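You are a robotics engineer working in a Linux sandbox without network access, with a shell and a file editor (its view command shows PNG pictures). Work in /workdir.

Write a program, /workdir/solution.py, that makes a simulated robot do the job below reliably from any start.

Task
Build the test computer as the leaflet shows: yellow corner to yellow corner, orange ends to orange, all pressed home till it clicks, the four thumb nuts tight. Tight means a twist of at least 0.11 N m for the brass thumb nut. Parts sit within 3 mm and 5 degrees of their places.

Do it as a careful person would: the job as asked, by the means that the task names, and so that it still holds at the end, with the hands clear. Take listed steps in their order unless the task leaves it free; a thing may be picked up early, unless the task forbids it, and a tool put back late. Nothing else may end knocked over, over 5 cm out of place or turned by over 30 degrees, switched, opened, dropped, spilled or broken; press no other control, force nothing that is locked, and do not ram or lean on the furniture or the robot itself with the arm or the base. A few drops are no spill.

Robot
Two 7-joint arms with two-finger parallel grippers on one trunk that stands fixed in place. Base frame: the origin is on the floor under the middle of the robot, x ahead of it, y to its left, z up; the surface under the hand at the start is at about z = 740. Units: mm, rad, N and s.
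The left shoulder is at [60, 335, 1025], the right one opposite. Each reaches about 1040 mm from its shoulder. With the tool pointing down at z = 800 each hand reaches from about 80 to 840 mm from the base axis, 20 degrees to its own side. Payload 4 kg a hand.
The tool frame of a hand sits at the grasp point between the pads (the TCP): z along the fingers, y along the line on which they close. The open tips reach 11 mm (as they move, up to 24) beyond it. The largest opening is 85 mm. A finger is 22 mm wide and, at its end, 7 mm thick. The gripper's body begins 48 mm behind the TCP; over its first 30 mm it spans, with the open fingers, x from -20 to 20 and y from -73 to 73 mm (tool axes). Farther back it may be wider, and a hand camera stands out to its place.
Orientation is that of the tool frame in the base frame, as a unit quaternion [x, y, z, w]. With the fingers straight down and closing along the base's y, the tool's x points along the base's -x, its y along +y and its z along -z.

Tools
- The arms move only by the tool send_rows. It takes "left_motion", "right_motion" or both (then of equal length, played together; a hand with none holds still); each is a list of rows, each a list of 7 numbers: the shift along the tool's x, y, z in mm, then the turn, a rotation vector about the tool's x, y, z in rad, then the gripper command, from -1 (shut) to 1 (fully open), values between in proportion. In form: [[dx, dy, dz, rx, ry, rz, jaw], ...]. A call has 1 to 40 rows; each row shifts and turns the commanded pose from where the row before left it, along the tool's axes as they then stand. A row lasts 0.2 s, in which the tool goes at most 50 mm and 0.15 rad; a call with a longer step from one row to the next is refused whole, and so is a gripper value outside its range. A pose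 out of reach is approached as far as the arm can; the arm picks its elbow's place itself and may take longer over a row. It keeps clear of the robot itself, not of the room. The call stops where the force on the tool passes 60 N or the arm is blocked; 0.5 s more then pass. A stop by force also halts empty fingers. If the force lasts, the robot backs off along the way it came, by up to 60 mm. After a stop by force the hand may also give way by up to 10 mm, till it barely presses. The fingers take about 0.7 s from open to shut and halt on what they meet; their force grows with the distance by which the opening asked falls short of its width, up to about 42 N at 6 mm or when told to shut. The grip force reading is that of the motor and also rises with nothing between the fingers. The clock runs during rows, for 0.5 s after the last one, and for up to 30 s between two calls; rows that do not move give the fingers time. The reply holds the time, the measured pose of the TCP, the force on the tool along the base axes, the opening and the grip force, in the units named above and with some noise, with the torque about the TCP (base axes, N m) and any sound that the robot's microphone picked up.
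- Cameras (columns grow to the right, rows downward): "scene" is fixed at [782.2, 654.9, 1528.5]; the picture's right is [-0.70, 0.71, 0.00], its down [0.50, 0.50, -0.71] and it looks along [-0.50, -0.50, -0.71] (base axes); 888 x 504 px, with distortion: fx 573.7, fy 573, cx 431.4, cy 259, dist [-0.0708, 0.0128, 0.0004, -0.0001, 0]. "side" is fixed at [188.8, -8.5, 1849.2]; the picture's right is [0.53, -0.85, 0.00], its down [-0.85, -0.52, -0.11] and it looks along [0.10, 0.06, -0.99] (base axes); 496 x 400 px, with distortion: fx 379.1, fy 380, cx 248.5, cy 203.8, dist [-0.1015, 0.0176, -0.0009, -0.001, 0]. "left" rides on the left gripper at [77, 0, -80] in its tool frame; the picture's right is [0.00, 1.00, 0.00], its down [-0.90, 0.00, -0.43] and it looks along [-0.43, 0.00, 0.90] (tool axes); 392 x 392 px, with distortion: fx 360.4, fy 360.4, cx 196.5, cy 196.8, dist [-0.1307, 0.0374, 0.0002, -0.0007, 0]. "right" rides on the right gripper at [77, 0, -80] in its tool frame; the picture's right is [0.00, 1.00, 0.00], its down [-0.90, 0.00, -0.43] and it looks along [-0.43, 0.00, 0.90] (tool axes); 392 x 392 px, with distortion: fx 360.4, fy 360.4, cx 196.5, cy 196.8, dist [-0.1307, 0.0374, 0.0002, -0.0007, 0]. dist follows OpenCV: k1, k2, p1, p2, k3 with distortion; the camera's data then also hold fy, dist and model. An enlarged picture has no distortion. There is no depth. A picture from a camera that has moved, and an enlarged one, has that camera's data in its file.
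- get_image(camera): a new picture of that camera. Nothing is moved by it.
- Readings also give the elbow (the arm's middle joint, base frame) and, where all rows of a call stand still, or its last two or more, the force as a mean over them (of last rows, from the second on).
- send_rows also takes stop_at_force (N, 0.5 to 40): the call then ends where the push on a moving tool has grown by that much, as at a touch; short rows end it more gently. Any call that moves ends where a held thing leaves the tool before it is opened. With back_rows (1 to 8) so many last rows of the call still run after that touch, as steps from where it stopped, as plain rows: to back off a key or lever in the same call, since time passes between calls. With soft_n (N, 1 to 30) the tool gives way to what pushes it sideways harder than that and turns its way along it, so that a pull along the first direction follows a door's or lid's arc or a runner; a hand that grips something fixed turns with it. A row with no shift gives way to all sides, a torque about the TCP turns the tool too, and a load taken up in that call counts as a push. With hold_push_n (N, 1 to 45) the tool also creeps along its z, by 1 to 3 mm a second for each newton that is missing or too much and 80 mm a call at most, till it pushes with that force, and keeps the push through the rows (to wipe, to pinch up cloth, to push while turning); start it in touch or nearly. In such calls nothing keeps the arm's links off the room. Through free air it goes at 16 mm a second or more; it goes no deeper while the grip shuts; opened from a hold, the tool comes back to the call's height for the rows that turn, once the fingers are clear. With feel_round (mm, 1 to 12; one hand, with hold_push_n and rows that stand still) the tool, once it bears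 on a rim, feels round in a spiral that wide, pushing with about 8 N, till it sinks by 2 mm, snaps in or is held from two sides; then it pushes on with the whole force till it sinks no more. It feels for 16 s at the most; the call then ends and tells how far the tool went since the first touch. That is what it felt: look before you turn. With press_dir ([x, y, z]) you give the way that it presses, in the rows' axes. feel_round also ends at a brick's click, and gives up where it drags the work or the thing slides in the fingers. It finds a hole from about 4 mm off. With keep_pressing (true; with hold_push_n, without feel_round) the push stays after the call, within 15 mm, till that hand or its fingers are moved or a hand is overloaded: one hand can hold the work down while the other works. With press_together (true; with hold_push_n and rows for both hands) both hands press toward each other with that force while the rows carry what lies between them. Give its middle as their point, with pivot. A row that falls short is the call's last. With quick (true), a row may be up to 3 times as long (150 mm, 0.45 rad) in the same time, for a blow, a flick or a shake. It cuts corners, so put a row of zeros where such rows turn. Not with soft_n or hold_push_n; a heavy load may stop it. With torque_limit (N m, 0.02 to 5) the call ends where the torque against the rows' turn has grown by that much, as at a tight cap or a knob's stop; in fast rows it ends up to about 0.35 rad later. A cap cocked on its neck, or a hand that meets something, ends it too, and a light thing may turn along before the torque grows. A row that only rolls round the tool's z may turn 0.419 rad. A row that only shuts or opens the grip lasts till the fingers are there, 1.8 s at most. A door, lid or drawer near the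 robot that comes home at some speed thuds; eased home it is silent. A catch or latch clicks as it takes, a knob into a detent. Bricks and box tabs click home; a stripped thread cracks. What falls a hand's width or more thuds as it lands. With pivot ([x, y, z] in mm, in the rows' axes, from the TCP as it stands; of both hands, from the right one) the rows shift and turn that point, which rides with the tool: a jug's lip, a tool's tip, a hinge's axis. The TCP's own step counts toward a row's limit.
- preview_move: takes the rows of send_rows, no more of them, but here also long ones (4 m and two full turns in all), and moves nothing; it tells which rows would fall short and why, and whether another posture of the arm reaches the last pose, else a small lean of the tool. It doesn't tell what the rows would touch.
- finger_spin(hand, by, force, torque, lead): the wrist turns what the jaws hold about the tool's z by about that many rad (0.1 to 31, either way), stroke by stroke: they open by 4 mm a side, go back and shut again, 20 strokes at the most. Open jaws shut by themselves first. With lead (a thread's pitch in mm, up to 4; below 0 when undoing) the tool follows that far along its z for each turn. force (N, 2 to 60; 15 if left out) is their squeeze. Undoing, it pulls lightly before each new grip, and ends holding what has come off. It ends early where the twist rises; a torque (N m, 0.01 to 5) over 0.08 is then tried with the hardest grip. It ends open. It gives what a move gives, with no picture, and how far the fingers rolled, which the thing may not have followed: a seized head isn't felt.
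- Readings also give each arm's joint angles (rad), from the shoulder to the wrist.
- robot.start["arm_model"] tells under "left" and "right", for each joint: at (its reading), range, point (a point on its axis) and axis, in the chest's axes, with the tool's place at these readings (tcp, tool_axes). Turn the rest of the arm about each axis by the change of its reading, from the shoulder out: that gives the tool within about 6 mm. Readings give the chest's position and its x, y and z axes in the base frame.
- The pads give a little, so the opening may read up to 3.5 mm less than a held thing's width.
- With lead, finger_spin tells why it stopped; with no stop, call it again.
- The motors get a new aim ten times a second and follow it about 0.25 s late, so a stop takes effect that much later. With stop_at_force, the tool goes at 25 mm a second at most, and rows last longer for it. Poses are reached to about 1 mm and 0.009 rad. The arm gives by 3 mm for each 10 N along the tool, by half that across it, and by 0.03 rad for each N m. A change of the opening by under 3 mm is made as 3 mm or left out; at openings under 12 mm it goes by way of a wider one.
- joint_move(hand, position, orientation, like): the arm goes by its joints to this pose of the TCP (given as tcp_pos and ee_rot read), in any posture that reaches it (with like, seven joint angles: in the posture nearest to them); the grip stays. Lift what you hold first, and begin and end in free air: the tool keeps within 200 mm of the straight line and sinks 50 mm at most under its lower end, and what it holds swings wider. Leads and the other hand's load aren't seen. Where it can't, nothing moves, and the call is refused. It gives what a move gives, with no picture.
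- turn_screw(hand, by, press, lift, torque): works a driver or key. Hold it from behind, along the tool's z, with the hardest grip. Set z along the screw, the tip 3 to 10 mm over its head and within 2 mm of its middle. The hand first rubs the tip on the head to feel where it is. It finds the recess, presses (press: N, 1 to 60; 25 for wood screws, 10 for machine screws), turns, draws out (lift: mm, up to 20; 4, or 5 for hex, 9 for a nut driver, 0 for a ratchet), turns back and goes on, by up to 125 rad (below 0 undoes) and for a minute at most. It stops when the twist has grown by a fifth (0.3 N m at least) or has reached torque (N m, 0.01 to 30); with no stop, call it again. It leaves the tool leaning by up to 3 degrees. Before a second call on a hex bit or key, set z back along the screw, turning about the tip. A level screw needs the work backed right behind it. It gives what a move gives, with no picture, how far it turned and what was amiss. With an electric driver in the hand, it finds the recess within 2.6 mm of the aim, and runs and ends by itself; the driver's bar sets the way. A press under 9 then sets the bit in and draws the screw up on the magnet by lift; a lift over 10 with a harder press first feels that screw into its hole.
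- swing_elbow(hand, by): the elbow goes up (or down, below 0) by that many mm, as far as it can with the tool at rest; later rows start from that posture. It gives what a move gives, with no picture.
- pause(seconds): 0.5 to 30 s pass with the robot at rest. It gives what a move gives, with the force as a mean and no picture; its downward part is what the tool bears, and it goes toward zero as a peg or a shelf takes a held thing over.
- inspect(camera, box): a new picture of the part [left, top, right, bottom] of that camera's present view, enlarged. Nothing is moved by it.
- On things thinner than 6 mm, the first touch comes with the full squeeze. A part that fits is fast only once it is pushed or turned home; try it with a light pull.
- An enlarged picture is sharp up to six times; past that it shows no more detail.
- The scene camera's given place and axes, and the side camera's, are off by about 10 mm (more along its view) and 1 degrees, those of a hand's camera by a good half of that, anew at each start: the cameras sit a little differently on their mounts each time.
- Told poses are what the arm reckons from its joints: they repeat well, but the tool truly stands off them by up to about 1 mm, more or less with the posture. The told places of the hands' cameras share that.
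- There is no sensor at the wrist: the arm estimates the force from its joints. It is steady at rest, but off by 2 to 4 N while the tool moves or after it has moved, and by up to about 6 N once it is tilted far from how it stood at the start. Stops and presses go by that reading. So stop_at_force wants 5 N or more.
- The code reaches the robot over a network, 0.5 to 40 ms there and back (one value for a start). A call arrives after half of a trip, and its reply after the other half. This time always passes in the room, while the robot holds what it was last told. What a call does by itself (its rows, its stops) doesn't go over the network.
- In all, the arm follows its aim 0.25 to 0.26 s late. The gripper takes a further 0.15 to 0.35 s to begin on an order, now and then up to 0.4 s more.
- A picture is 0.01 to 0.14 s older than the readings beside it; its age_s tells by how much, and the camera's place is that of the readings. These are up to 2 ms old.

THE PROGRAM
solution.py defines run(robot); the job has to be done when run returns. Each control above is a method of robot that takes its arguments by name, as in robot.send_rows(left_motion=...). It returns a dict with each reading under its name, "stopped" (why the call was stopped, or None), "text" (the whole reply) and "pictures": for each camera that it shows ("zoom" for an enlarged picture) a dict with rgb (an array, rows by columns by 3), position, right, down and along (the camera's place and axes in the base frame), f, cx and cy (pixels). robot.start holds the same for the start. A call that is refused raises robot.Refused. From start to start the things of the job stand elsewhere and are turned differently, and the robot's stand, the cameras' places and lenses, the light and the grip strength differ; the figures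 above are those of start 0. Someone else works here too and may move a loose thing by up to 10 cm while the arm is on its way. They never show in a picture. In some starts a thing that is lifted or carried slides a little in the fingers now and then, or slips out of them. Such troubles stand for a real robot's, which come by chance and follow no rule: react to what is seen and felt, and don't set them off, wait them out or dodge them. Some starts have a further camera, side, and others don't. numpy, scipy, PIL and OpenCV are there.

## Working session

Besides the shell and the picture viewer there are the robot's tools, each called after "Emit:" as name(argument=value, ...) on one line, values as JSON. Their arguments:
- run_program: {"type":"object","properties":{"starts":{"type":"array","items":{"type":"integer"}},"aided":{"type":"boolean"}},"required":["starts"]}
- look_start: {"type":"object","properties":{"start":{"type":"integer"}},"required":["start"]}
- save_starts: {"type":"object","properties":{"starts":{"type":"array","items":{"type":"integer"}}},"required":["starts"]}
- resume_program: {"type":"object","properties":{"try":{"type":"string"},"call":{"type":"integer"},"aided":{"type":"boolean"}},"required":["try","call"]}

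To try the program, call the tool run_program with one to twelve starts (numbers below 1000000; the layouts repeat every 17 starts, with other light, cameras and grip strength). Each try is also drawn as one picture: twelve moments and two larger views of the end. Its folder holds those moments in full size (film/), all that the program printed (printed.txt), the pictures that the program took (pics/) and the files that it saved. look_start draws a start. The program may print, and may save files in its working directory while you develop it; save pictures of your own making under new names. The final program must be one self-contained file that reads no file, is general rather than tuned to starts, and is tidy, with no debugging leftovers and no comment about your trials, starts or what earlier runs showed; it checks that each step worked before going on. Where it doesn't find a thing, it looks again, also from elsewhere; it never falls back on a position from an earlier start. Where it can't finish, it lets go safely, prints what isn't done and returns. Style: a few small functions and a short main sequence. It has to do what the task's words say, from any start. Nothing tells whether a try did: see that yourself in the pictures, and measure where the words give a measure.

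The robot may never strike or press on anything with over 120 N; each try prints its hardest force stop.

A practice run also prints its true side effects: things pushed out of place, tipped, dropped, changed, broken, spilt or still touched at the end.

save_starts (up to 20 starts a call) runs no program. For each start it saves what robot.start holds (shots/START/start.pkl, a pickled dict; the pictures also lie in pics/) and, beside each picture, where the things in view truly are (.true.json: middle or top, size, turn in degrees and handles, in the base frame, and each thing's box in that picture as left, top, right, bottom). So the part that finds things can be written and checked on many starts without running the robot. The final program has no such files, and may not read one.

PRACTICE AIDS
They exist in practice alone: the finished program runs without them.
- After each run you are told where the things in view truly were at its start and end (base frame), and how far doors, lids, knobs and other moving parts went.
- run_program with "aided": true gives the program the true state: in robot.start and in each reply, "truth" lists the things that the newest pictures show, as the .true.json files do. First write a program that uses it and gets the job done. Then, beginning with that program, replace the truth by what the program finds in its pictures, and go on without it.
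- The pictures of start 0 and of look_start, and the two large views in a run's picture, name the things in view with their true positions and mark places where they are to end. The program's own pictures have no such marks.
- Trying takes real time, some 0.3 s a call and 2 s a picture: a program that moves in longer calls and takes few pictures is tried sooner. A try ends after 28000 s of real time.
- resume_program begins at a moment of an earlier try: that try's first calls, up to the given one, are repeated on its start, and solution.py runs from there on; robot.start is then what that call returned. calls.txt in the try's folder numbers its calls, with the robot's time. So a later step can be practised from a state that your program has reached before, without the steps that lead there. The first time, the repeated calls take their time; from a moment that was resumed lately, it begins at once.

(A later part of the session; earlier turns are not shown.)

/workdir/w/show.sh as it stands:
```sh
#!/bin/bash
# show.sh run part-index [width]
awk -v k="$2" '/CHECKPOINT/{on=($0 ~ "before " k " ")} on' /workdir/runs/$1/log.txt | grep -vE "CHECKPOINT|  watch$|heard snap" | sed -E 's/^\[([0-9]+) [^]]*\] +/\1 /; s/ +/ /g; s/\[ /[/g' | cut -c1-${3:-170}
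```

```bash
cd /workdir; cat w/src/f_find.py
```

```text
# ---------------------------------------------------------------- finding things

SEEN, RECOGNISED, CLEAR = 0.28, 0.36, 0.43  # scores of a fit
STATIONS = [(x, y, MAT) for x in (-110, 130) for y in (-330, -110, 110, 330)]
Clue = collections.namedtuple("Clue", "area colour spot rise")


def fit_mount(hand):
    """How the camera sits on the gripper, from the look of the open fingers; with the score of that fit."""
    views = [hand.look(carry(hand.tool(), (4, side * 45, -6)), 26) for side in (-1, 1)]
    for view in views:
        view.pose = SAME
    found = [inv(MOUNT) @ PAD_AXES]
    for depth, reach, cell in ((24, 12, 0.8), (4, 2, 0.4)):
        found = search(OPEN_PADS, [shift(z=d) @ found[0] for d in np.linspace(-depth, depth, 25)], views, (reach, reach, 0), cell, 3)
    guesses = [T @ shift(y=along) for T in found for along in (-5, 0, 5)]
    T, score = max((fit(OPEN_PADS, T, views, 1, (10, 10, 10, 2, 2, 2), 0.001, 16) for T in guesses), key=lambda found: found[1])
    return PAD_AXES @ inv(T), score


def calibrate(hand):
    """Roll the hand till its fingers stand out from what is behind them, and learn the camera's place."""
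    q, fits = hand.read("joint angles"), []
    hand.follow([], rest=3)
    for roll in np.sign(q[6]) * np.array([1.6, 0.6, -0.4, -1.4, -2.4]):
        fits.append(fit_mount(hand))
        if fits[-1][1] > CLEAR + 0.03:
            break
        hand.follow([hand.arm.forward(np.r_[q[:6], roll])[0]], rest=3)
    hand.mount, score = max(fits, key=lambda found: found[1])
    if score < SEEN:
        raise Trouble(f"the {hand.side} camera does not show its fingers")


def take_post(bench, hand, T):
    """Bring an empty hand to rest at T, with its fingers wide open."""
    travel(bench, hand, T)
    hand.opening = 85
    hand.follow([], rest=1 + 4 * (hand.read("width") < 80))


def visit(bench, point, distance, bearings, slants, without):
    """Take a camera to a free viewpoint with the point in sight; gives that hand and the bearing it looks toward."""
    obstacles, options = bench.obstacles(), []
    for hand, (rank, degrees), bearing in itertools.product(bench.hands, enumerate(slants), bearings):
        T = viewpoint(point, distance, bearing, degrees)
        q = None if hand.part else hand.arm.solve(T)
        if q is not None:
            options.append((rank + effort(hand, q) + (hand is not bench.active), hand, bearing, T))
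    holders = [(solid, hand.tool() @ P) for hand in bench.hands if hand.part for solid, P in hand.load(False)]
    screens = [(solid, inv(P)) for solid, P in bench.things(*without) + holders if solid not in (UNSEEN, FLOORING, *without)]
    for _, hand, bearing, T in sorted(options, key=lambda option: option[0]):
        eye = (T @ hand.mount)[:3, 3]
        hidden = any(solid.hides(*carry(back, [[point + 12 * unit(eye - point)], [eye]]), 2)[0] for solid, back in screens)
        if not hidden and clearance(T, obstacles, bare(0, 85)) > 12 and posture(hand, T, obstacles) is not None:
            with contextlib.suppress(Trouble):
                take_post(bench, hand, T)
                return hand, bearing
    return None, None


def survey(bench, point, radius, count, *without, slants=(35, 45, 25, 12), bearings=ROUND):
    """Views of a ball round the point from up to count different sides."""
    views = []
    for _ in range(count):
        hand, bearing = visit(bench, point, min(245 + radius, 380), bearings, slants, without)
        if hand is None:
            break
        views.append(bench.look(hand, point, radius, *without))
        bearings = [other for other in bearings if abs((other - bearing + 180) % 360 - 180) > 59]
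    return views


def refit(bench, hand, solid, T, loose, reach=1.5, without=(), axes=SAME, focus=None):
    """Look at a solid that is within reach mm of T; gives its fitted pose and the score of the fit."""
    point, radius = focus or (carry(T, solid.middle), solid.radius + reach + 3)
    view, guesses = bench.look(hand, point, radius, *without), [T]
    if axes is SAME and slant(view.pose) > 55:
        axes = view.pose
    if reach > 2:
        tiles = [shift(*axes[:3, :2] @ place) @ T for place in itertools.product((-reach / 1.5, 0, reach / 1.5), repeat=2)]
        guesses += search(solid, tiles, [view], (reach / 3, reach / 3, 0), reach / 6.1, 3, axes)
    fits = [fit(solid, guess, [view], min(reach, 2), loose, rounds=16, axes=axes) for guess in guesses]
    return max(fits, key=lambda found: found[1] - apart(found[0], T)[0] / 60)


def find_kit(bench):
    """Spot the mat with its holders in a whole picture, then measure the plate from close by."""
    tiles = [shift(x, y, 740 - TABLE) @ turn("z", a) for x in range(240, 720, 70) for y in range(-560, 500, 70) for a in range(-24, 25, 4)]
    for camera, first in sorted(bench.link.robot.start["pictures"].items(), key=lambda item: item[0] != "scene"):
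        picture = bench.link.robot.inspect(camera=camera, box=[0, 0, *first["rgb"].shape[1::-1]])["pictures"]["zoom"]
        pose = shift(*picture["position"])
        pose[:3, :3] = np.c_[picture["right"], picture["down"], picture["along"]]
        bench.frame = T = search(KIT, tiles, [View(picture, pose, cast(picture["rgb"]))], (40, 40, 0), 10)[0]
        views = survey(bench, carry(T, (10, -12, -14)), 200, 3, PLATE, HOLDERS)
        for solid, span, cell in ((KIT, 4, 6), (PLATE, 1, 2.5)) if views else ():
            poses = [T @ shift(4 * cell * x, 4 * cell * y, 2 * cell * z) @ turn("z", cell * k / 3)
                     for x in range(-span, span + 1) for y in range(-span, span + 1) for z in (-1, 0, 1) for k in range(-2, 3)]
            T = search(solid, poses, views, (2 * cell, 2 * cell, 0), cell)[0]
        bench.frame, score = fit(PLATE, T, views, 4, (20, 20, 20, 0.001, 0.001, 5), 0.5, 20)
        if score > CLEAR:
            return
    raise Trouble("the test frame was not found")


def find_leaflet(bench):
    """Narrow the strip behind the mat, which the hands keep out of, down to where the leaflet stands."""
    views = [view for y in (-190, 190) for view in survey(bench, carry(bench.frame, (200, y, TABLE)), 200, 1, LEAFLET_STRIP)]
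    guesses = [bench.frame @ shift(235, y, TABLE) @ turn("z", a) @ turn("y", -slope)
               for y in range(-150, 151, 30) for a in range(-10, 11, 2) for slope in range(40, 71, 5)]
    if len(views) == 2:
        T, score = fit(LEAFLET, search(LEAFLET, guesses, views, (40, 16, 0), 4)[0], views, 6, (20, 20, 3, 1, 5, 5), 0.5, 20)
        if score > CLEAR:
            bench.leaflet = LEAFLET_STAND, inv(bench.frame) @ T @ turn("y", -6)


def confirm(bench, part):
    """Look closely whether the part is where it is thought to be; if not, it counts as lost."""
    solid, views = part.solid, survey(bench, carry(part.pose, part.solid.middle), part.solid.radius + 12, 2, part)
    guesses = [search(solid, [part.pose @ turn("z", degrees + off) for off in (-3, 0, 3)], views, (5, 5, 0), solid.radius / 50 + 0.3)[0]
               for degrees in range(0, 360 // len(part.turns), 90) if views]
    fits = [fit(solid, guess, views, 1.5, (5, 5, 0.2, 3, 3, 5), 0.6) for guess in guesses]
    fits = [(score * colouring(solid, T, views), T) for T, score in fits if score > RECOGNISED]
    score, T = max(fits, key=lambda found: found[0], default=(0, None))
    if score > (SEEN if part.large else RECOGNISED):
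        part.pose = T
    else:
        part.lose()


def blobs(view, mask, level, colour):
    """The connected patches of a mask as clues at that height or on a known thing over it, save for specks and thin lines."""
    eye, clues = view.pose[:3, 3], []
    scale = view.f * np.cos(np.radians(slant(view.pose))) / (eye[2] - level)
    mask = cv2.morphologyEx(mask.astype(np.uint8), cv2.MORPH_OPEN, np.ones((int(2.5 * scale) + 1,) * 2, np.uint8))
    _, _, stats, centres = cv2.connectedComponentsWithStats(mask)
    for area, spot in zip(stats[1:, 4] / scale ** 2, view.on_level(centres[1:], level)):
        rise = (eye - spot) / (eye - spot)[2]
        ladder = spot + np.outer(range(0, 130, 2), rise)
        clues.append(Clue(area, colour, ladder[view.shows(ladder).argmax()], rise))
    return clues


def stains(bench, view, own, parts):
    """Patches of the parts' colours on the mat and the table that no known thing accounts for."""
    view.screens = [(solid, T) for solid, T in bench.things() + own if solid not in (WRIST, FLOORING, HOLDERS)]
    floor, found = bench.frame[2, 3] + TABLE + 5, []
    for colour in {colour for part in parts for colour in part.solid.painted} - {"pale"}:
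        mask = view.mask(colour) & (view.mask("grey") | (colour != "black"))
        spots = view.on_level(np.c_[columns, rows], floor)
        mask[rows, columns] = view.shows(spots, 4) & (carry(inv(bench.frame), spots)[:, 0] > TABLE_EDGE + 1)
        found += blobs(view, mask, floor, colour)
    return found


def remember_board(bench):
    """Keep a view from above of the test frame, to tell later what has come to lie on it."""
    seated = [part for part in bench.parts if part.seated]
    bench.before = next(iter(survey(bench, carry(bench.frame, PLATE.pieces[0, :3]), 165, 1, PLATE, *seated, slants=(4, 15))), None)


def changes(bench):
    """Patches on the test frame that look other than in the remembered view."""
    before, level, kernel = bench.before, bench.frame[2, 3], np.ones((3, 3), np.uint8)
    take_post(bench, before.hand, before.tool)
    view = before.hand.look(carry(bench.frame, PLATE.pieces[0, :3]), 165, [(part.solid, part.pose) for part in bench.parts if part.seated])
    spots = view.on_level(np.dstack(np.meshgrid(*map(np.arange, view.size))), level + 4)
    new, old = np.sqrt(view.smooth + 4), np.sqrt(sample(before.smooth, before.project(spots)) + 4)
    new *= np.median(old / new, axis=(0, 1))
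    mask = np.maximum(new - cv2.dilate(old, kernel), cv2.erode(old, kernel) - new).max(2) > 0.85
    mask &= np.all(np.abs(carry(inv(bench.frame), spots) - PLATE.pieces[0, :3])[..., :2] < PLATE.pieces[0, 3:5] + 8, axis=2)
    return blobs(view, cv2.morphologyEx(mask.astype(np.uint8), cv2.MORPH_CLOSE, kernel, iterations=3), level, None)


def missing(parts):
    return [part for part in parts if part.pose is None]


def suspects(parts, clue, least):
    """One missing part of each kind that could show as this clue, with at least that share of it in sight."""
    return list({part.solid: part for part in reversed(missing(parts)) if clue.colour in (None, *part.solid.painted)
                 and least < clue.area / np.sort(np.ptp(part.solid.paint(clue.colour), axis=0))[1:].prod() < 3}.values())


def examine(bench, parts, clue, least=RECOGNISED):
    radius = max(part.solid.radius for part in parts)
    views = survey(bench, clue.spot + clue.rise * radius / 2, 12 + 1.6 * radius, 3)
    if len(views) > 1:
        T, score, part = max(((*recognise(part, views, clue, bench.likelihood), part) for part in parts), key=lambda found: found[1])
        if score > (SEEN if part.large else least):
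            part.pose = T


def comb(bench, parts, least, **sides):
    """Look over the bench for the missing parts, beginning where they last were."""
    places, tried, place = [carry(bench.frame, station) for station in STATIONS], [], None
    hints = [np.r_[carry(part.last, part.solid.middle)[:2], places[0][2]] for part in missing(parts) if part.last is not None]
    while (hints or places) and missing(parts):
        place = hints.pop() if hints else places.pop(np.argmin([np.linalg.norm(other - (other if place is None else place)) for other in places]))
        for view in survey(bench, place, 200, 1, BOARD, PLATE, HOLDERS, **sides):
            own = bench.carried()
            while fresh := [clue for clue in stains(bench, view, own, parts) if suspects(parts, clue, least)
                            and all(np.linalg.norm(clue.spot - other.spot) > 12 for other in tried)]:
                tried.append(min(fresh, key=lambda clue: np.linalg.norm(clue.spot - place) / clue.area))
                examine(bench, suspects(parts, tried[-1], least), tried[-1])


def locate(bench, parts):
    """Search for the missing parts: where they were left, on the test frame, then all over the bench from several sides."""
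    for part in missing(parts):
        if part.last is not None and bench.likelihood(part, part.last) == 1:
            corners = carry(part.last, part.solid.corners)
            examine(bench, [part], Clue(0, None, np.r_[corners.mean(0)[:2], corners[:, 2].min()], np.eye(3)[2]))
    for clue in sorted(changes(bench), key=lambda clue: -clue.area)[:3] if bench.before and missing(parts) else ():
        if suspects(parts, clue, 0.1):
            examine(bench, suspects(parts, clue, 0.1), clue, SEEN)
    for least, slants, bearings in ((0.25, (8, 20, 32), ROUND), (0.15, (30, 20, 40), ROUND[:6]), (0.1, (30, 20, 40), ROUND[6:])):
        comb(bench, parts, least, slants=slants, bearings=bearings)


def watch(bench):
    """Make sure that the tall loose parts are still where they were, as the hands pass close by them."""
    tall = [part for part in bench.parts if part.solid in (COOLER, FAN, CARD) and part.pose is not None and not part.seated]
    views = tall and survey(bench, np.mean([carry(part.pose, part.solid.middle) for part in tall], axis=0), 200, 1, *tall, slants=(20, 8, 32))
    for part, view in itertools.product(tall, views):
        view.screens = [(solid, T) for solid, T in bench.things(part) if solid not in (FLOORING, FURNITURE)]
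        if fit(part.solid, part.pose, [view], 1.5, (1, 1, 0.1, 1, 1, 1), 0.5)[1] < CLEAR:
            confirm(bench, part)
    locate(bench, tall)


def take_stock(bench):
    """Find all the parts, the tall ones first, so that the hands keep clear of them."""
    for part in bench.parts:
        part.pose = None if part.home is None else bench.frame @ part.home
    for large in (True, False):
        group = [part for part in bench.parts if part.large == large]
        for part in group:
            if part.pose is not None:
                confirm(bench, part)
        locate(bench, group)
```

```bash
cd /workdir; cat w/src/c_vision.py; cat w/sh.py; ls runs/032_start1018 | head -30; ls runs/032_start1018/pics | awk 'NR>330 && NR<400' | tr '\n' ' '
```

```text
# ---------------------------------------------------------------- pictures

# Ranges of hue, saturation and brightness against the picture as a whole.
COLOURS = {"red": ((-14, 9), (0.58, 1), (0.15, 9)), "orange": ((8, 32), (0.45, 1), (0.15, 9)), "gold": ((32, 66), (0.3, 1), (0.15, 9)),
           "green": ((100, 180), (0.25, 1), (0.1, 9)), "blue": ((208, 250), (0.5, 1), (0.05, 9)), "teal": ((170, 230), (0.13, 0.5), (0.35, 9)),
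           "pink": ((-35, 14), (0.2, 0.6), (0.4, 9)), "black": ((-60, 300), (0, 0.4), (0, 0.45)), "pale": ((-60, 300), (0, 0.17), (0.4, 9)),
           "grey": ((-60, 300), (0, 0.17), (0, 9))}


def cast(rgb):
    """A camera's colour cast, from the greyer half of a picture."""
    tints = (rgb / (rgb.mean(axis=2, keepdims=True) + 1e-3))[(rgb.min(axis=2) > 20) & (rgb.max(axis=2) < 250)]
    spread = np.ptp(tints, axis=1)
    return np.median(tints[spread <= np.median(spread)], axis=0)


class View:
    """An enlarged picture with the true pose of its camera."""

    def __init__(self, picture, pose, white, screens=()):
        self.rgb, self.pose, self.screens, self.masks = (picture["rgb"] / white).astype(np.float32), pose, list(screens), {}
        self.f, self.centre = picture["f"], np.array([picture["cx"], picture["cy"]]) - 0.5
        self.size = np.array(self.rgb.shape[1::-1])
        self.smooth = cv2.GaussianBlur(self.rgb, (0, 0), 0.9)
        self.slopes = [cv2.Sobel(22 * np.sqrt(self.smooth + 4), -1, *d, scale=1 / 8) for d in ((1, 0), (0, 1))]

    def mask(self, colour):
        if not self.masks:
            hue, saturation, value = cv2.split(cv2.cvtColor(self.smooth, cv2.COLOR_RGB2HSV))
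            channels = (hue + 60) % 360 - 60, saturation, value / np.percentile(value, 70)
            self.masks = {name: np.all([(low <= c) & (c <= high) for c, (low, high) in zip(channels, ranges)], axis=0) for name, ranges in COLOURS.items()}
        return self.masks[colour]

    def project(self, points):
        c = carry(inv(self.pose), points)
        return self.centre + self.f * c[..., :2] / np.maximum(c[..., 2:], 1.0)

    def inside(self, pixels, rim=3):
        return np.all((pixels > rim) & (pixels < self.size - 1 - rim), axis=-1)

    def on_level(self, pixels, z):
        """Where the rays through these pixels meet the height z."""
        flat = (np.asarray(pixels) - self.centre) / self.f
        ray = np.concatenate([flat, flat[..., :1] * 0 + 1], axis=-1) @ self.pose[:3, :3].T
        return self.pose[:3, 3] + ray * (z - self.pose[2, 3]) / ray[..., 2:]

    def shows(self, points, grow=0.15):
        """Which points are in the picture and not behind one of the known things."""
        shown = self.inside(self.project(points))
        for solid, T in self.screens:
            back = inv(T)
            shown[shown] = ~solid.hides(carry(back, points[shown]), carry(back, self.pose[:3, 3]), grow)
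        return shown

    def visible_edges(self, solid, T):
        eye = carry(inv(T), self.pose[:3, 3])
        points = solid.edge_points(solid.edges, eye)
        shown = self.shows(carry(T, points))
        shown[shown] = ~solid.hides(points[shown], eye)
        return solid.edges[shown]

    def trace(self, solid, T, rows):
        """The points of these edge rows, their pixels and their normals in the picture."""
        points = carry(T, solid.edge_points(rows, carry(inv(T), self.pose[:3, 3])))
        pixels = self.project(points)
        along = unit(self.project(points + 0.1 * rows[:, 4:7] @ T[:3, :3].T) - pixels)
        return points, pixels, along[:, ::-1] * (1, -1)

    def contrast(self, pixels, normals):
        """The slope of colour across the given normals, less that along the edges."""
        gx, gy = (sample(s, pixels) for s in self.slopes)
        nx, ny = normals[..., :1], normals[..., 1:]
        across, along = (np.sqrt(((gx * a + gy * b) ** 2).sum(-1)) for a, b in ((nx, ny), (ny, -nx)))
        return np.maximum(across - along, 0)

    def nearest_edges(self, pixels, normals, reach):
        """Per pixel, how far along its normal the likeliest edge lies, and how distinct that is."""
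        steps = np.arange(-int(reach) - 2, int(reach) + 3, dtype=np.float32)
        c = self.contrast(pixels[:, None] + steps[:, None] * normals[:, None], normals[:, None])
        before, here, after = c[:, :-2], c[:, 1:-1], c[:, 2:]
        distinct = here / (here + FAINT) * ((here >= before) & (here > after))
        best = (distinct * np.exp(-(steps[1:-1] / reach) ** 2)).argmax(1)
        before, here, after, distinct = (a[np.arange(len(c)), best] for a in (before, here, after, distinct))
        return steps[1:-1][best] + np.clip((after - before) / (4 * here - 2 * before - 2 * after + 1e-6), -1, 1), distinct


FAINT = 4.0


def sample(image, pixels):
    grid = np.asarray(pixels, np.float32).reshape(len(pixels), -1, 2)
    return cv2.remap(image, grid, None, cv2.INTER_LINEAR).reshape(*pixels.shape[:-1], *image.shape[2:])


def fit(solid, T, views, reach, loose=(20, 20, 20, 30, 30, 30), slack=0.02, rounds=12, axes=SAME):
    """Pull the pose T until the solid's edges lie on those in the views; give it with the share of edges met.

    Edges are first sought within reach mm. The pose may leave T by about loose (mm and degrees, along the
    given axes), and each camera may be about slack mm beside its place.
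    """
    first, offsets = T @ shift(*solid.middle), np.zeros((len(views), 2))
    root = np.kron(np.eye(2), axes[:3, :3].T @ T[:3, :3]) / np.r_[loose[:3], np.radians(loose[3:])][:, None]
    stiff = np.eye(6 + offsets.size) / slack ** 2
    stiff[:6, :6] = root.T @ root
    met = np.zeros(2)
    for count, left in enumerate(np.linspace(1, 0, rounds)):
        if count % 4 == 0:
            edges = [view.visible_edges(solid, T) for view in views]
        centre = T @ shift(*solid.middle)
        H, g = stiff, -stiff @ np.r_[untwist(inv(first) @ centre), offsets.ravel()]
        met = np.zeros(2)
        for k, view in enumerate(views):
            if len(edges[k]) < 5:
                continue
            points, pixels, normals = view.trace(solid, T, edges[k])
            ray = carry(inv(view.pose), points)
            scale = view.f / ray[:, 2].mean()
            window = 1.5 * max(reach * scale / 1.5, 1) ** left
            miss, distinct = view.nearest_edges(pixels + offsets[k] * scale, normals, window)
            pull = np.c_[normals, -(normals * ray[:, :2]).sum(1) / ray[:, 2]] * view.f / ray[:, 2:]
            pull = pull @ view.pose[:3, :3].T @ T[:3, :3]
            J = np.zeros((len(points), len(g)))
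            J[:, :6] = np.c_[pull, np.cross(carry(inv(centre), points), pull)]
            J[:, 6 + 2 * k:8 + 2 * k] = normals * scale
            weight = distinct ** 2 / (1 + (2 * miss / window) ** 2) / (window ** 2 * 4)
            H, g = H + J.T @ (J * weight[:, None]), g + J.T @ (weight * miss)
            met += (distinct * np.exp(-(miss / max(1.5, 0.15 * scale)) ** 2)).sum(), len(points)
        step = np.linalg.solve(H, g)
        T, offsets = centre @ twist(step) @ shift(*-solid.middle), offsets + step[6:].reshape(-1, 2)
    return T, met[0] / max(met[1], 30)


def colouring(solid, T, views, cue=None):
    """A factor of about 1 or less for how well the solid's colours show in the views; the cue must be in sight."""
    points, names = solid.patches
    counts = {name: np.array([2.0 * (name != cue), 3]) for name in solid.painted}
    for view in views:
        shown = view.shows(carry(T, points)) & ~solid.hides(points, carry(inv(T), view.pose[:3, 3]))
        x, y = view.project(carry(T, points[shown])).round().astype(int).T
        for name, count in counts.items():
            met = view.mask(name)[y, x][names[shown] == name]
            count += met.sum(), len(met)
    shares = {name: met / seen for name, (met, seen) in counts.items()}
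    return (0.35 + 0.8 * np.mean(list(shares.values()))) * min(0.3 + 2 * shares.get(cue, 1), 1)


def evidence(view, colours, size):
    """Maps, at size pixels a cell, of what speaks for an edge in each of eight directions and for each colour."""
    kernel, maps = np.ones((int(size) // 2 * 2 + 1,) * 2, np.uint8), []
    for a in np.arange(8) * np.pi / 8:
        across, along = (np.linalg.norm(view.slopes[0] * np.cos(b) + view.slopes[1] * np.sin(b), axis=2) for b in (a, a + np.pi / 2))
        strength = np.maximum(across - 1.5 * along, 0).astype(np.float32)
        spread = cv2.GaussianBlur(cv2.dilate(strength / (strength + 2 * FAINT), kernel), (0, 0), size / 2.5)
        maps.append(spread - 0.6 * cv2.blur(spread, (int(5 * size),) * 2) - 0.1)
    for mask in map(view.mask, colours):
        reward = min(-np.log(mask.mean() + 1e-3) / 3, 1)
        maps.append(PAINT * (cv2.blur(mask.astype(np.float32), kernel.shape) * (reward + 0.5) - 0.5))
    return np.array([cv2.resize(100 * m, None, fx=1 / size, fy=1 / size, interpolation=cv2.INTER_AREA) for m in maps], np.int8)


PAINT = 0.7


def match_table(view, solid, poses, size, span):
    """For each pose, the evidence for it when it is shifted by up to span cells in the picture."""
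    pad, few = 2 * span + 1, len(poses) > 99
    maps = np.pad(evidence(view, solid.painted, size), ((0, 0), (pad, pad), (pad, pad)))
    windows = np.lib.stride_tricks.sliding_window_view(maps, (pad, pad), axis=(1, 2))
    rows = solid.edges[np.random.default_rng(0).permutation(len(solid.edges))[:240 if few else 2000]]
    patches = solid.patches[0][::4 if few else 1]
    paints = 8 + np.arange(len(solid.patches[0]))[::4 if few else 1] // 150
    table = []
    for batch in np.array_split(poses, len(poses) // 200 + 1):
        R, t = batch[:, :3, :3], batch[:, None, :3, 3]
        eyes = (view.pose[:3, 3] - t) @ R
        points = np.concatenate([solid.edge_points(rows, eyes[:, 0]), np.tile(patches, (len(batch), 1, 1))], axis=1)
        shown = ~solid.hides(points, eyes)
        points = points @ R.transpose(0, 2, 1) + t
        shown[shown] = view.shows(points[shown])
        pixels = view.project(points)
        along = view.project(points[:, :len(rows)] + 0.1 * rows[:, 4:7] @ R.transpose(0, 2, 1)) - pixels[:, :len(rows)]
        kinds = np.c_[np.round(np.arctan2(along[..., 0], -along[..., 1]) * 8 / np.pi).astype(int) % 8, np.tile(paints, (len(batch), 1))]
        x, y = np.moveaxis(((pixels + 0.5) / size).astype(int) + span + 1, -1, 0)
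        table += [windows[kinds[i, k], y[i, k], x[i, k]].sum(0, np.float32) for i, k in enumerate(shown)]
    return np.array(table)


def search(solid, poses, views, reach, cell, best=1, axes=SAME):
    """The poses, shifted by up to reach (mm along each of the axes), that match the views best."""
    poses = np.array(poses)
    moves = np.array(list(itertools.product(*[cell * np.arange(-(r // cell), r // cell + 1) for r in reach]))) @ axes[:3, :3].T
    middle, scores = np.mean([carry(T, solid.middle) for T in poses], axis=0), 0
    for view in views:
        size = cell * view.f / carry(inv(view.pose), middle)[2]
        cells = np.round((view.project(middle + moves) - view.project(middle)) / size).astype(int)
        span = np.abs(cells).max()
        scores += match_table(view, solid, poses, size, span)[:, cells[:, 1] + span, cells[:, 0] + span]
    return [shift(*moves[scores[i].argmax()]) @ poses[i] for i in np.argsort(-scores.max(1))[:best]]


@functools.cache
def attitudes(rolls):
    """Turns that point z everywhere, each rolled about z through so many degrees."""
    tilts = np.degrees(np.arccos(np.linspace(1, -1, 170)))
    return np.array([turn("z", 137.5 * k) @ turn("y", tilt) @ turn("z", roll) for k, tilt in enumerate(tilts) for roll in range(0, rolls, 15)])


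WOBBLES = np.array([twist((0, 0, 0, *v)) for v in itertools.product(np.radians(np.arange(-24, 25, 8)), repeat=3)])


def recognise(part, views, clue, likelihood):
    """The pose, however it is turned, in which the part lies with the clue's colour on the clue's ray; with its score."""
    def unlike(T, others, degrees):
        return all(apart(T, other @ turn("z", angle))[1] > degrees for other in others for angle in part.turns)

    def weigh(guesses, reach):
        for T, score in (fit(solid, guess, views, reach, slack=0.6) for guess in guesses):
            fits.append((T, score * colouring(solid, T, views, clue.colour) * likelihood(part, T)))
        fits.sort(key=lambda found: -found[1])

    solid, fits, tried, turns = part.solid, [], [], attitudes(360 // len(part.turns))
    cell, anchor, body = solid.radius / 9, solid.paint(clue.colour).mean(0), shift(*solid.pieces[solid.body, :3])
    heights = -((solid.corners - anchor) @ turns[:, 2, :3].T).min(0)
    poses = np.array([shift(*clue.spot + clue.rise * height) @ R for R, height in zip(turns, heights)]) @ shift(*-anchor)
    for reach, step, distinct in [(6 + 4 * cell, cell, 22)] + [(3 * cell, cell / 2, 7)] * 6:
        guesses = []
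        for T in search(solid, poses, views, (reach, reach, min(reach, 12 + step)), step, 60):
            if len(guesses) < 8 and unlike(T, guesses, distinct):
                guesses.append(T)
        weigh(guesses, 1.5 * step)
        fresh = [T for T, _ in fits if unlike(T, tried, 14)]
        if not fresh or tried and not 0.2 < fits[0][1] < 0.6:
            break
        tried.append(fresh[0])
        poses = fresh[0] @ shift(*solid.middle) @ WOBBLES @ shift(*-solid.middle)
    weigh([fits[0][0] @ body @ turn(axis, degrees) @ inv(body) for axis in "xyz" for degrees in (90, 180, 270)], cell)
    return fits[0]
exec(open('/workdir/w/tools.py').read())
# sh.py regex cols [runglob]: montage of the drawn fits (env SC scale, PLAIN, GAIN)
ims=[];ks=[]
for d in (sorted(glob.glob('/workdir/runs/'+sys.argv[3])) if len(sys.argv)>3 else [rundir()]):
    V,D=meta(d);tag=d.split('start')[-1]
    if sys.argv[1][0]=='@':
        for c in eval(sys.argv[1][1:]):
            if c in V: ims.append(overlay(getview(d,V,c),[],1,float(os.environ.get('GAIN',1.2))));ks.append('%s %d'%(tag,c))
        continue
    for m in D:
        if 'label' in m and re.search(sys.argv[1],m['label']):
            for c in m['views']:
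                ims.append(overlay(getview(d,V,c),[] if os.environ.get('PLAIN') else [(globals()[m['solid']],m['T'])],1,float(os.environ.get('GAIN',1.2))));ks.append('%s %s %.2f'%(tag,m['label'],m['score']))
mont(ims,int(sys.argv[2]),names=ks,scale=float(os.environ.get('SC',1)));print(len(ks))
calls.txt
film
film.png
log.txt
meta.pkl
pics
printed.txt
raw.txt
solution.py
state_1045_1904.70.pkl
state_1079_1951.20.pkl
state_1115_1997.30.pkl
state_233_311.00.pkl
state_275_370.60.pkl
state_336_569.00.pkl
state_406_773.90.pkl
state_464_931.10.pkl
state_749_1423.20.pkl
state_800_1507.70.pkl
state_835_1557.80.pkl
state_902_1675.30.pkl
state_952_1744.50.pkl
316_zoom.json 316_zoom.png 319_zoom.json 319_zoom.png 322_zoom.json 322_zoom.png 325_zoom.json 325_zoom.png 330_zoom.json 330_zoom.png 342_zoom.json 342_zoom.png 343_zoom.json 343_zoom.png 354_zoom.json 354_zoom.png 382_zoom.json 382_zoom.png 385_zoom.json 385_zoom.png 389_zoom.json 389_zoom.png 392_zoom.json 392_zoom.png 395_zoom.json 395_zoom.png 407_zoom.json 407_zoom.png 408_zoom.json 408_zoom.png 420_zoom.json 420_zoom.png 459_zoom.json 459_zoom.png 462_zoom.json 462_zoom.png 467_zoom.json 467_zoom.png 479_zoom.json 479_zoom.png 480_zoom.json 480_zoom.png 492_zoom.json 492_zoom.png 521_zoom.json 521_zoom.png 524_zoom.json 524_zoom.png 527_zoom.json 527_zoom.png 542_zoom.json 542_zoom.png 545_zoom.json 545_zoom.png 548_zoom.json 548_zoom.png 551_zoom.json 551_zoom.png 554_zoom.json 554_zoom.png 562_zoom.json 562_zoom.png 576_zoom.json 576_zoom.png 580_zoom.json 580_zoom.png 583_zoom.json 583_zoom.png 586_zoom.json 
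```

```bash
cd /workdir; python3 w/sh.py '@[1142,1146,1149,1152,1155,1212,1255,1285]' 4 032_start1018; cat w/src/e_bench.py
```

```text
8


# ---------------------------------------------------------------- the bench and the ways across it

BRUSH = 1.2  # by how much a fingertip may brush the mat or the table
ALOFT = 895  # the height from which an empty hand passes over the tallest part


class Bench:
    """What is known so far: the frame of the seated board, the parts and the hands."""

    def __init__(self, robot):
        self.link = Link(robot)
        self.hands = [Hand(self.link, side) for side in ("left", "right")]
        self.parts, self.frame = kit_parts(), None
        self.leaflet = LEAFLET_STRIP, shift(200, 0, TABLE) @ turn("y", -66)
        self.board, self.active, self.before = self.parts[0], None, None
        for hand in self.hands:
            self.other(hand).barred = np.vstack([hand.arm.limbs(REST), BERTH.at(hand.arm.forward(REST)[0])])

    def other(self, hand):
        return self.hands[hand is self.hands[0]]

    def things(self, *without):
        """Solids with their poses: the furnishings and the parts that lie or sit somewhere."""
        known = [(TRUNK, SAME)] + [(p.solid, p.pose) for p in self.parts if p.pose is not None and p not in without]
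        if self.frame is None:
            return known + [(UNSEEN, SAME)]
        fixed = (PLATE, SAME), (HOLDERS, SAME), (FLOORING, shift(z=-BRUSH)), (FURNITURE, SAME), self.leaflet
        return known + [(solid, self.frame @ T) for solid, T in fixed]

    def carried(self, *without):
        return [(solid, hand.tool() @ T) for hand in self.hands for solid, T in hand.load(hand.part not in without)]

    def obstacles(self, *without):
        return np.vstack([solid.at(T) for solid, T in self.things(*without)])

    def goals(self, part):
        return [(self.board.pose if self.board.seated else self.frame) @ part.seat @ turn("z", degrees) for degrees in part.turns]

    def goal(self, part, near):
        return min(self.goals(part), key=lambda goal: apart(goal, near)[1])

    def in_place(self, part, T):
        """Whether a part at T sits in its place, though it may not be fast yet."""
        offset = inv(self.goal(part, T)) @ T
        yaw, tilt = apart(SAME, offset)[1] * (part.solid is not NUT), 180 - slant(offset)
        return np.linalg.norm(offset[:2, 3]) < 2.5 and offset[2, 3] < 2.5 + NUT_REST * (part.solid is NUT) and max(yaw, tilt) < 4

    def likelihood(self, part, T):
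        """A factor for how well a part can be at T: neither sunk into a known thing nor afloat."""
        solid, berths = part.solid, self.goals(part) + [self.frame @ part.home @ turn("z", a) for a in ROUND if part.home is not None]
        if any(distance < 5 and angle < 20 for distance, angle in (apart(T, berth) for berth in berths)):
            return 1
        points = carry(T, solid.edge_points(solid.edges, T[:3, 3]))
        sunk = np.any([other.hides(*(carry(inv(P), points + (0, 0, z)) for z in (1.2, 14)), -0.5) for other, P in self.things(part)], axis=0).mean()
        return 0.3 if sunk > 0.4 else 0.6 if sunk > 0.04 or gaps(solid.at(T), self.obstacles(part))[0] > 4 else 1

    def screens(self, hand, point, radius, *without):
        """The pieces of known things that may hide a ball round the point from the hand's camera."""
        eye, near = (hand.tool() @ hand.mount)[:3, 3], []
        for solid, T in self.things(*without) + self.carried(*without):
            start, end = carry(inv(T), [eye, point])
            line = np.linspace(start, end, 12)[:, None]
            away = np.linalg.norm(np.maximum(np.abs(line - solid.pieces[:, :3]) - solid.pieces[:, 3:6], 0), axis=2)
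            close = (away < np.linspace(10, radius + 10, 12)[:, None]).any(0)
            if close.any() and solid not in (FLOORING, FURNITURE, UNSEEN, WRIST, *without):
                near.append((Solid(solid.pieces[close]), T))
        return near

    def look(self, hand, point, radius, *without):
        return hand.look(point, radius, self.screens(hand, point, radius * 1.4, *without))


def clearance(T, obstacles, load):
    return min(gaps(solid.at(T @ place), obstacles)[0] - 6 * (solid is WRIST) for solid, place in load)


def room(hand, T, obstacles, load, q=None, own=3):
    """The least gap round the load and the arm with the tool at T; below zero if out of reach."""
    gap = clearance(T, obstacles, load)
    if gap > -1:
        q = hand.arm.solve(T) if q is None else q
        gap = -99 if q is None else min(gap, gaps(hand.arm.limbs(q), obstacles[own:])[0] - 10)
    return gap


def posture(hand, T, obstacles):
    """The joint angles at T, if there, backed off and raised the arm is clear of things and of the other's resting place."""
    for P in (T @ shift(z=-50), hand.arm.raised(T, 40), T):
        q = hand.arm.solve(P)
        if q is None or q[0] > 1.25:
            return None
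        limbs = hand.arm.limbs(q)
        if gaps(limbs, obstacles[3:]) < 12 or gaps(np.vstack([limbs, WRIST.at(P)]), hand.barred) < 20:
            return None
    return q


def effort(hand, *postures):
    """How much the arm has to swing to go through these postures, and to reach across the trunk."""
    swings = np.abs(np.diff([hand.read("joint angles"), *postures], axis=0)).max(1)
    return swings.sum() + 15 * sum(max(q[0] - 0.55, 0) for q in postures)


def line(A, B, step=15):
    v = untwist(inv(A) @ B)
    return [A @ twist(v * s) for s in np.linspace(0, 1, int(max(np.linalg.norm(v[:3]), 150 * np.linalg.norm(v[3:])) / step) + 2)[1:]]


def route(bench, hand, T, margin):
    """Tool poses that lead to T, by that margin over whatever is in between; None if there is no such way."""
    start, load, q, obstacles = hand.tool(), hand.load(), hand.read("joint angles"), bench.obstacles()
    other, ends = bench.other(hand).boxes(), ((start, q), (T, hand.arm.solve(T)))
    tight = [min(room(hand, P, obstacles, load, angles), 10) - 1 for P, angles in ends]
    parted = min(margin, *(room(hand, P, other, load, angles, 0) - 1 for P, angles in ends))

    def free(P, angles, need=None):
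        need = need or min(margin, *(gap + max(apart(P, end)[0] - 15, 0) / 8 for gap, end in zip(tight, (start, T))))
        return room(hand, P, obstacles, load, angles) > need and room(hand, P, other, load, angles, 0) > parted

    aloft = ALOFT if not hand.part and apart(start, T)[0] > 100 else 0
    for level in sorted(min(start[2, 3], T[2, 3]) + np.arange(0, 360, 20), key=lambda level: level < aloft) if tight[1] > -2 else ():
        A, B = (hand.arm.raised(P, max(level - P[2, 3], 0)) for P in (start, T))
        qa, qb = q if level <= start[2, 3] else hand.arm.solve(A), hand.arm.solve(B)
        if qa is not None and qb is not None:
            across = hand.arm.sweep(A, qa, B, qb)
            plumb = [(P, qa, min(tight[0], 2.5)) for P in line(start, A)] + [(P, qb, min(tight[1], 2.5)) for P in line(B, T)]
            if all(free(*step) for step in across + plumb):
                return [A, *(P for P, _ in across), T]
    return None


def pass_to(bench, hand, T):
    """Take the tool toward T, slowly if the only way is narrow; tells whether there was a way."""
    for margin, stride in ((20, 48), (6, 15)):
        if way := route(bench, hand, T, margin):
            hand.cross(way, stride)
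            return True
    return False


def park(bench, hand):
    """Take the hand to its resting place; tells whether it went there."""
    return apart(hand.tool(), hand.resting_place())[0] > 20 and pass_to(bench, hand, hand.resting_place())


def travel(bench, hand, T):
    """Bring the tool to T through free air, with the other arm out of the way unless it holds something."""
    if hand.arm.solve(T) is None:
        raise Trouble(f"out of the {hand.side} arm's reach")
    bench.active = hand
    if not bench.other(hand).part:
        park(bench, bench.other(hand))
    if room(hand, T, bench.other(hand).boxes(), hand.load(), own=0) < 2:
        raise Trouble("the other arm is in the way")
    for _ in range(3):
        if not (pass_to(bench, hand, T) or park(bench, hand) and pass_to(bench, hand, T)):
            raise Trouble(f"no free way for the {hand.side} arm")
        distance, angle = apart(hand.tool(), T)
        if distance < 3 and angle < 2:
            return
    raise Trouble(f"the {hand.side} arm did not arrive")
```

View /workdir/w/a.png

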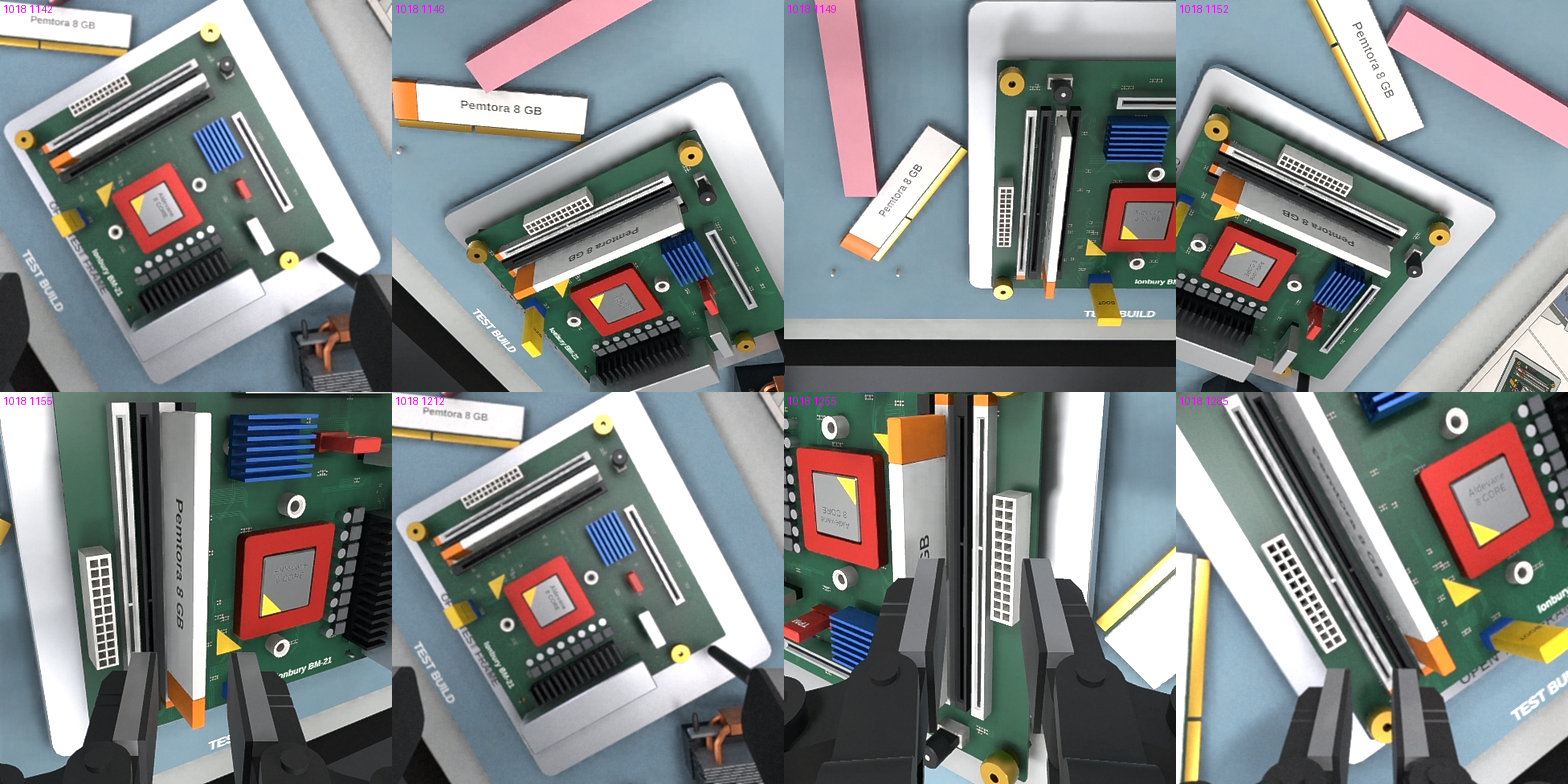

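```bash
cd /workdir; w/show.sh 032_start1018 4 180 | head -70; echo ======; w/show.sh 032_start1010 4 180 | head -30
```

```text
472 plan processor [-57.8 -207.1 -13.6] tilt 0 ready slant 0 right cost 6.2 w 32 open 46/46 slant at goal 0
475 refit grasp PROCESSOR moved [-0.7 -0.2 0. ] [-0.1 0. 0.1] score 0.6
481 grasped processor width 32.8 of 31.7
485 STOPPED send_rows stopped in row 5 (right hand): the held thing left the tool; the commanded pose is now the measured one
486 TROUBLE send the processor has left the fingers
492 changes 469 492 [(918, -24.0, -129.0)]
501 recognise processor None 918 [-24. -129.] 3 views 0.46 L 1 [-23.3 -127.2 -13.9] tilt 1 mid [375. -159.8 766.4]
501 plan processor [-23.3 -127.2 -13.9] tilt 1 DETOUR slant 1 left cost 8.7 w 32 open 46/46 slant at goal 1
508 refit grasp PROCESSOR moved [-0.4 2.1 -0. ] [0.9 -0.7 -0.1] score 0.7
517 TROUBLE grasp the fingers missed the processor
532 recognise processor None 0 [-23. -127.] 3 views 0.35 L 0.6 [0.4 -124.6 -13.6] tilt 1 mid [398.7 -157.5 766.7]
535 changes 469 535 [(835, -2.0, -128.0)]
544 recognise processor None 835 [-2. -128.] 3 views 0.45 L 1 [0.4 -127.1 -11.4] tilt 2 mid [398.6 -159.8 768.9]
544 plan processor [0.4 -127.1 -11.4] tilt 2 ready slant 2 right cost 9.7 w 32 open 41/46 slant at goal 0
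547 refit grasp PROCESSOR moved [-0.4 1.6 -0. ] [0.2 1. -0.5] score 0.54
556 TROUBLE grasp the fingers missed the processor
570 recognise processor None 0 [0. -127.] 3 views 0.49 L 1 [2.1 -126.3 -12.8] tilt 1 mid [400.3 -159.1 767.4]
570 plan processor [2.1 -126.3 -12.8] tilt 1 ready slant 1 right cost 12.0 w 32 open 41/46 slant at goal 0
573 refit grasp PROCESSOR moved [-0.2 1.4 -0. ] [-0.7 0.6 0.2] score 0.67
582 TROUBLE grasp the fingers missed the processor
594 recognise processor None 0 [2. -126.] 3 views 0.37 L 0.6 [-12.1 -121.5 -12.5] tilt 179 mid [386.2 -154.3 762.8]
594 plan processor [-12.1 -121.5 -12.5] tilt 179 DETOUR slant 35 DRAG right [-1.000e-01 -1.215e+02 -1.250e+01] tilt 179
600 feel nudge 7 False short by [-0.4 -0.8 0.3] F [-0.8 1. 2.7]
601 feel nudge 12 False short by [0.8 0.2 -0.3] F [-0.2 0.9 1.1]
609 changes 469 609 [(750, -4.0, -127.0)]
619 recognise processor None 750 [-4. -127.] 3 views 0.34 L 0.6 [-2.5 -121.3 -13.6] tilt 2 mid [395.8 -154.2 766.6]
619 plan processor [-2.5 -121.3 -13.6] tilt 2 ready slant 2 right cost 11.9 w 32 open 46/46 slant at goal 0
622 refit grasp PROCESSOR moved [-0.2 -0.1 0. ] [-0.8 0.1 0. ] score 0.65
628 grasped processor width 32.8 of 31.7
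632 STOPPED send_rows stopped in row 5 (right hand): the held thing left the tool; the commanded pose is now the measured one
633 TROUBLE send the processor has left the fingers
641 changes 469 641 [(2096, -11.0, -102.0)]
651 recognise processor None 2096 [-11. -102.] 3 views 0.69 L 1 [-9.4 -101.3 36.2] tilt 180 mid [389. -134. 811.5]
651 plan processor [-9.4 -101.3 36.2] tilt 180 ready slant 0 right cost 9.7 w 40 open 54/52 slant at goal 88 left cost 63.1 w 32 open 46/46 slant at goal 20
654 refit grasp PROCESSOR moved [0.2 0.1 0. ] [0.2 -0.1 -0.2] score 0.76
660 grasped processor width 40.0 of 40.0
666 refit check_hold PROCESSOR moved [-0.5 0.1 0. ] [-0.4 0.1 -0.3] score 0.76
673 side check 3 views 0.63 [0.8 0. -1.3] [-0.1 0.7 -0.7]
676 refit grasp PROCESSOR moved [-0.1 -0.1 0. ] [0.5 0.7 0.4] score 0.74
682 grasped processor width 32.8 of 31.7
682 release processor [28.5 29.4 212.4] tilt 91 F [3.5 -0.1 -0.7] w 40.0
690 refit check_hold PROCESSOR moved [0.2 -0. -0. ] [-0. -1. 0.2] score 0.61
691 refit aim BOARD moved [-0.1 0.1 -0.1] [-0. -0. -0.] score 0.65
695 insert feel:[-0. -0.3 0.9]
695 spots True
695 release processor [-23.2 -5.1 3.6] tilt 0 F [-0.3 2. -4.6] w 32.8
698 placed, clicks 0
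705 confirm processor [1.1 -0.4 0.1 -0.1 0.3 -90. ] 0.73
705 TROUBLE check_seat the processor is not in its place
717 recognise processor None 0 [-22. -5.] 3 views 0.7 L 1 [-22.2 -5.3 3.5] tilt 0 mid [376.6 -38. 783.8]
717 plan processor [-22.2 -5.3 3.5] tilt 0 ready slant 0 right cost 12.9 w 32 open 46/46 slant at goal 0
720 refit grasp PROCESSOR moved [-0.7 0.1 0. ] [0.2 -0.5 -0.1] score 0.7
726 grasped processor width 32.8 of 31.7
732 refit check_hold PROCESSOR moved [0.1 0. 0. ] [-0.1 -0.3 0.2] score 0.51
733 refit aim BOARD moved [0.6 -0.3 0.1] [0. 0. -0.1] score 0.59
738 insert feel:[-0.5 0.2 0.5]
738 spots True
738 release processor [-22.9 -4.9 3.6] tilt 0 F [0.2 -0.3 1.2] w 32.8
741 placed, clicks 0
748 confirm processor [0.4 -0. 0.1 0.2 0.1 -0. ] 0.68
======
427 plan processor [-57.2 -206.8 -13.6] tilt 0 ready slant 0 right cost 6.4 w 32 open 46/46 slant at goal 0
430 refit grasp PROCESSOR moved [0.1 0.1 0. ] [-0. 0.4 -0.1] score 0.64
439 TROUBLE grasp the fingers missed the processor
451 recognise processor None 0 [-57. -207.] 3 views 0.71 L 1 [-56.5 -207.4 -13.8] tilt 0 mid [341. -190.7 767.4]
451 plan processor [-56.5 -207.4 -13.8] tilt 0 ready slant 0 right cost 7.9 w 32 open 46/46 slant at goal 0
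454 refit grasp PROCESSOR moved [-0.5 0. 0. ] [-0.1 -0.2 0. ] score 0.6
460 grasped processor width 32.7 of 31.7
466 refit check_hold PROCESSOR moved [-0. 0. 0.] [0.1 0.5 0.2] score 0.6
467 refit aim BOARD moved [-0.4 -0.2 0.1] [0. -0. -0.] score 0.68
472 insert feel:[-0.3 0. 0.3]
472 spots True
472 release processor [-22.2 -4.6 3.2] tilt 0 F [0. 0.3 1.2] w 32.7
475 placed, clicks 0
483 confirm processor [-0.2 -0.1 0. 0.1 0.4 0.4] 0.67
```

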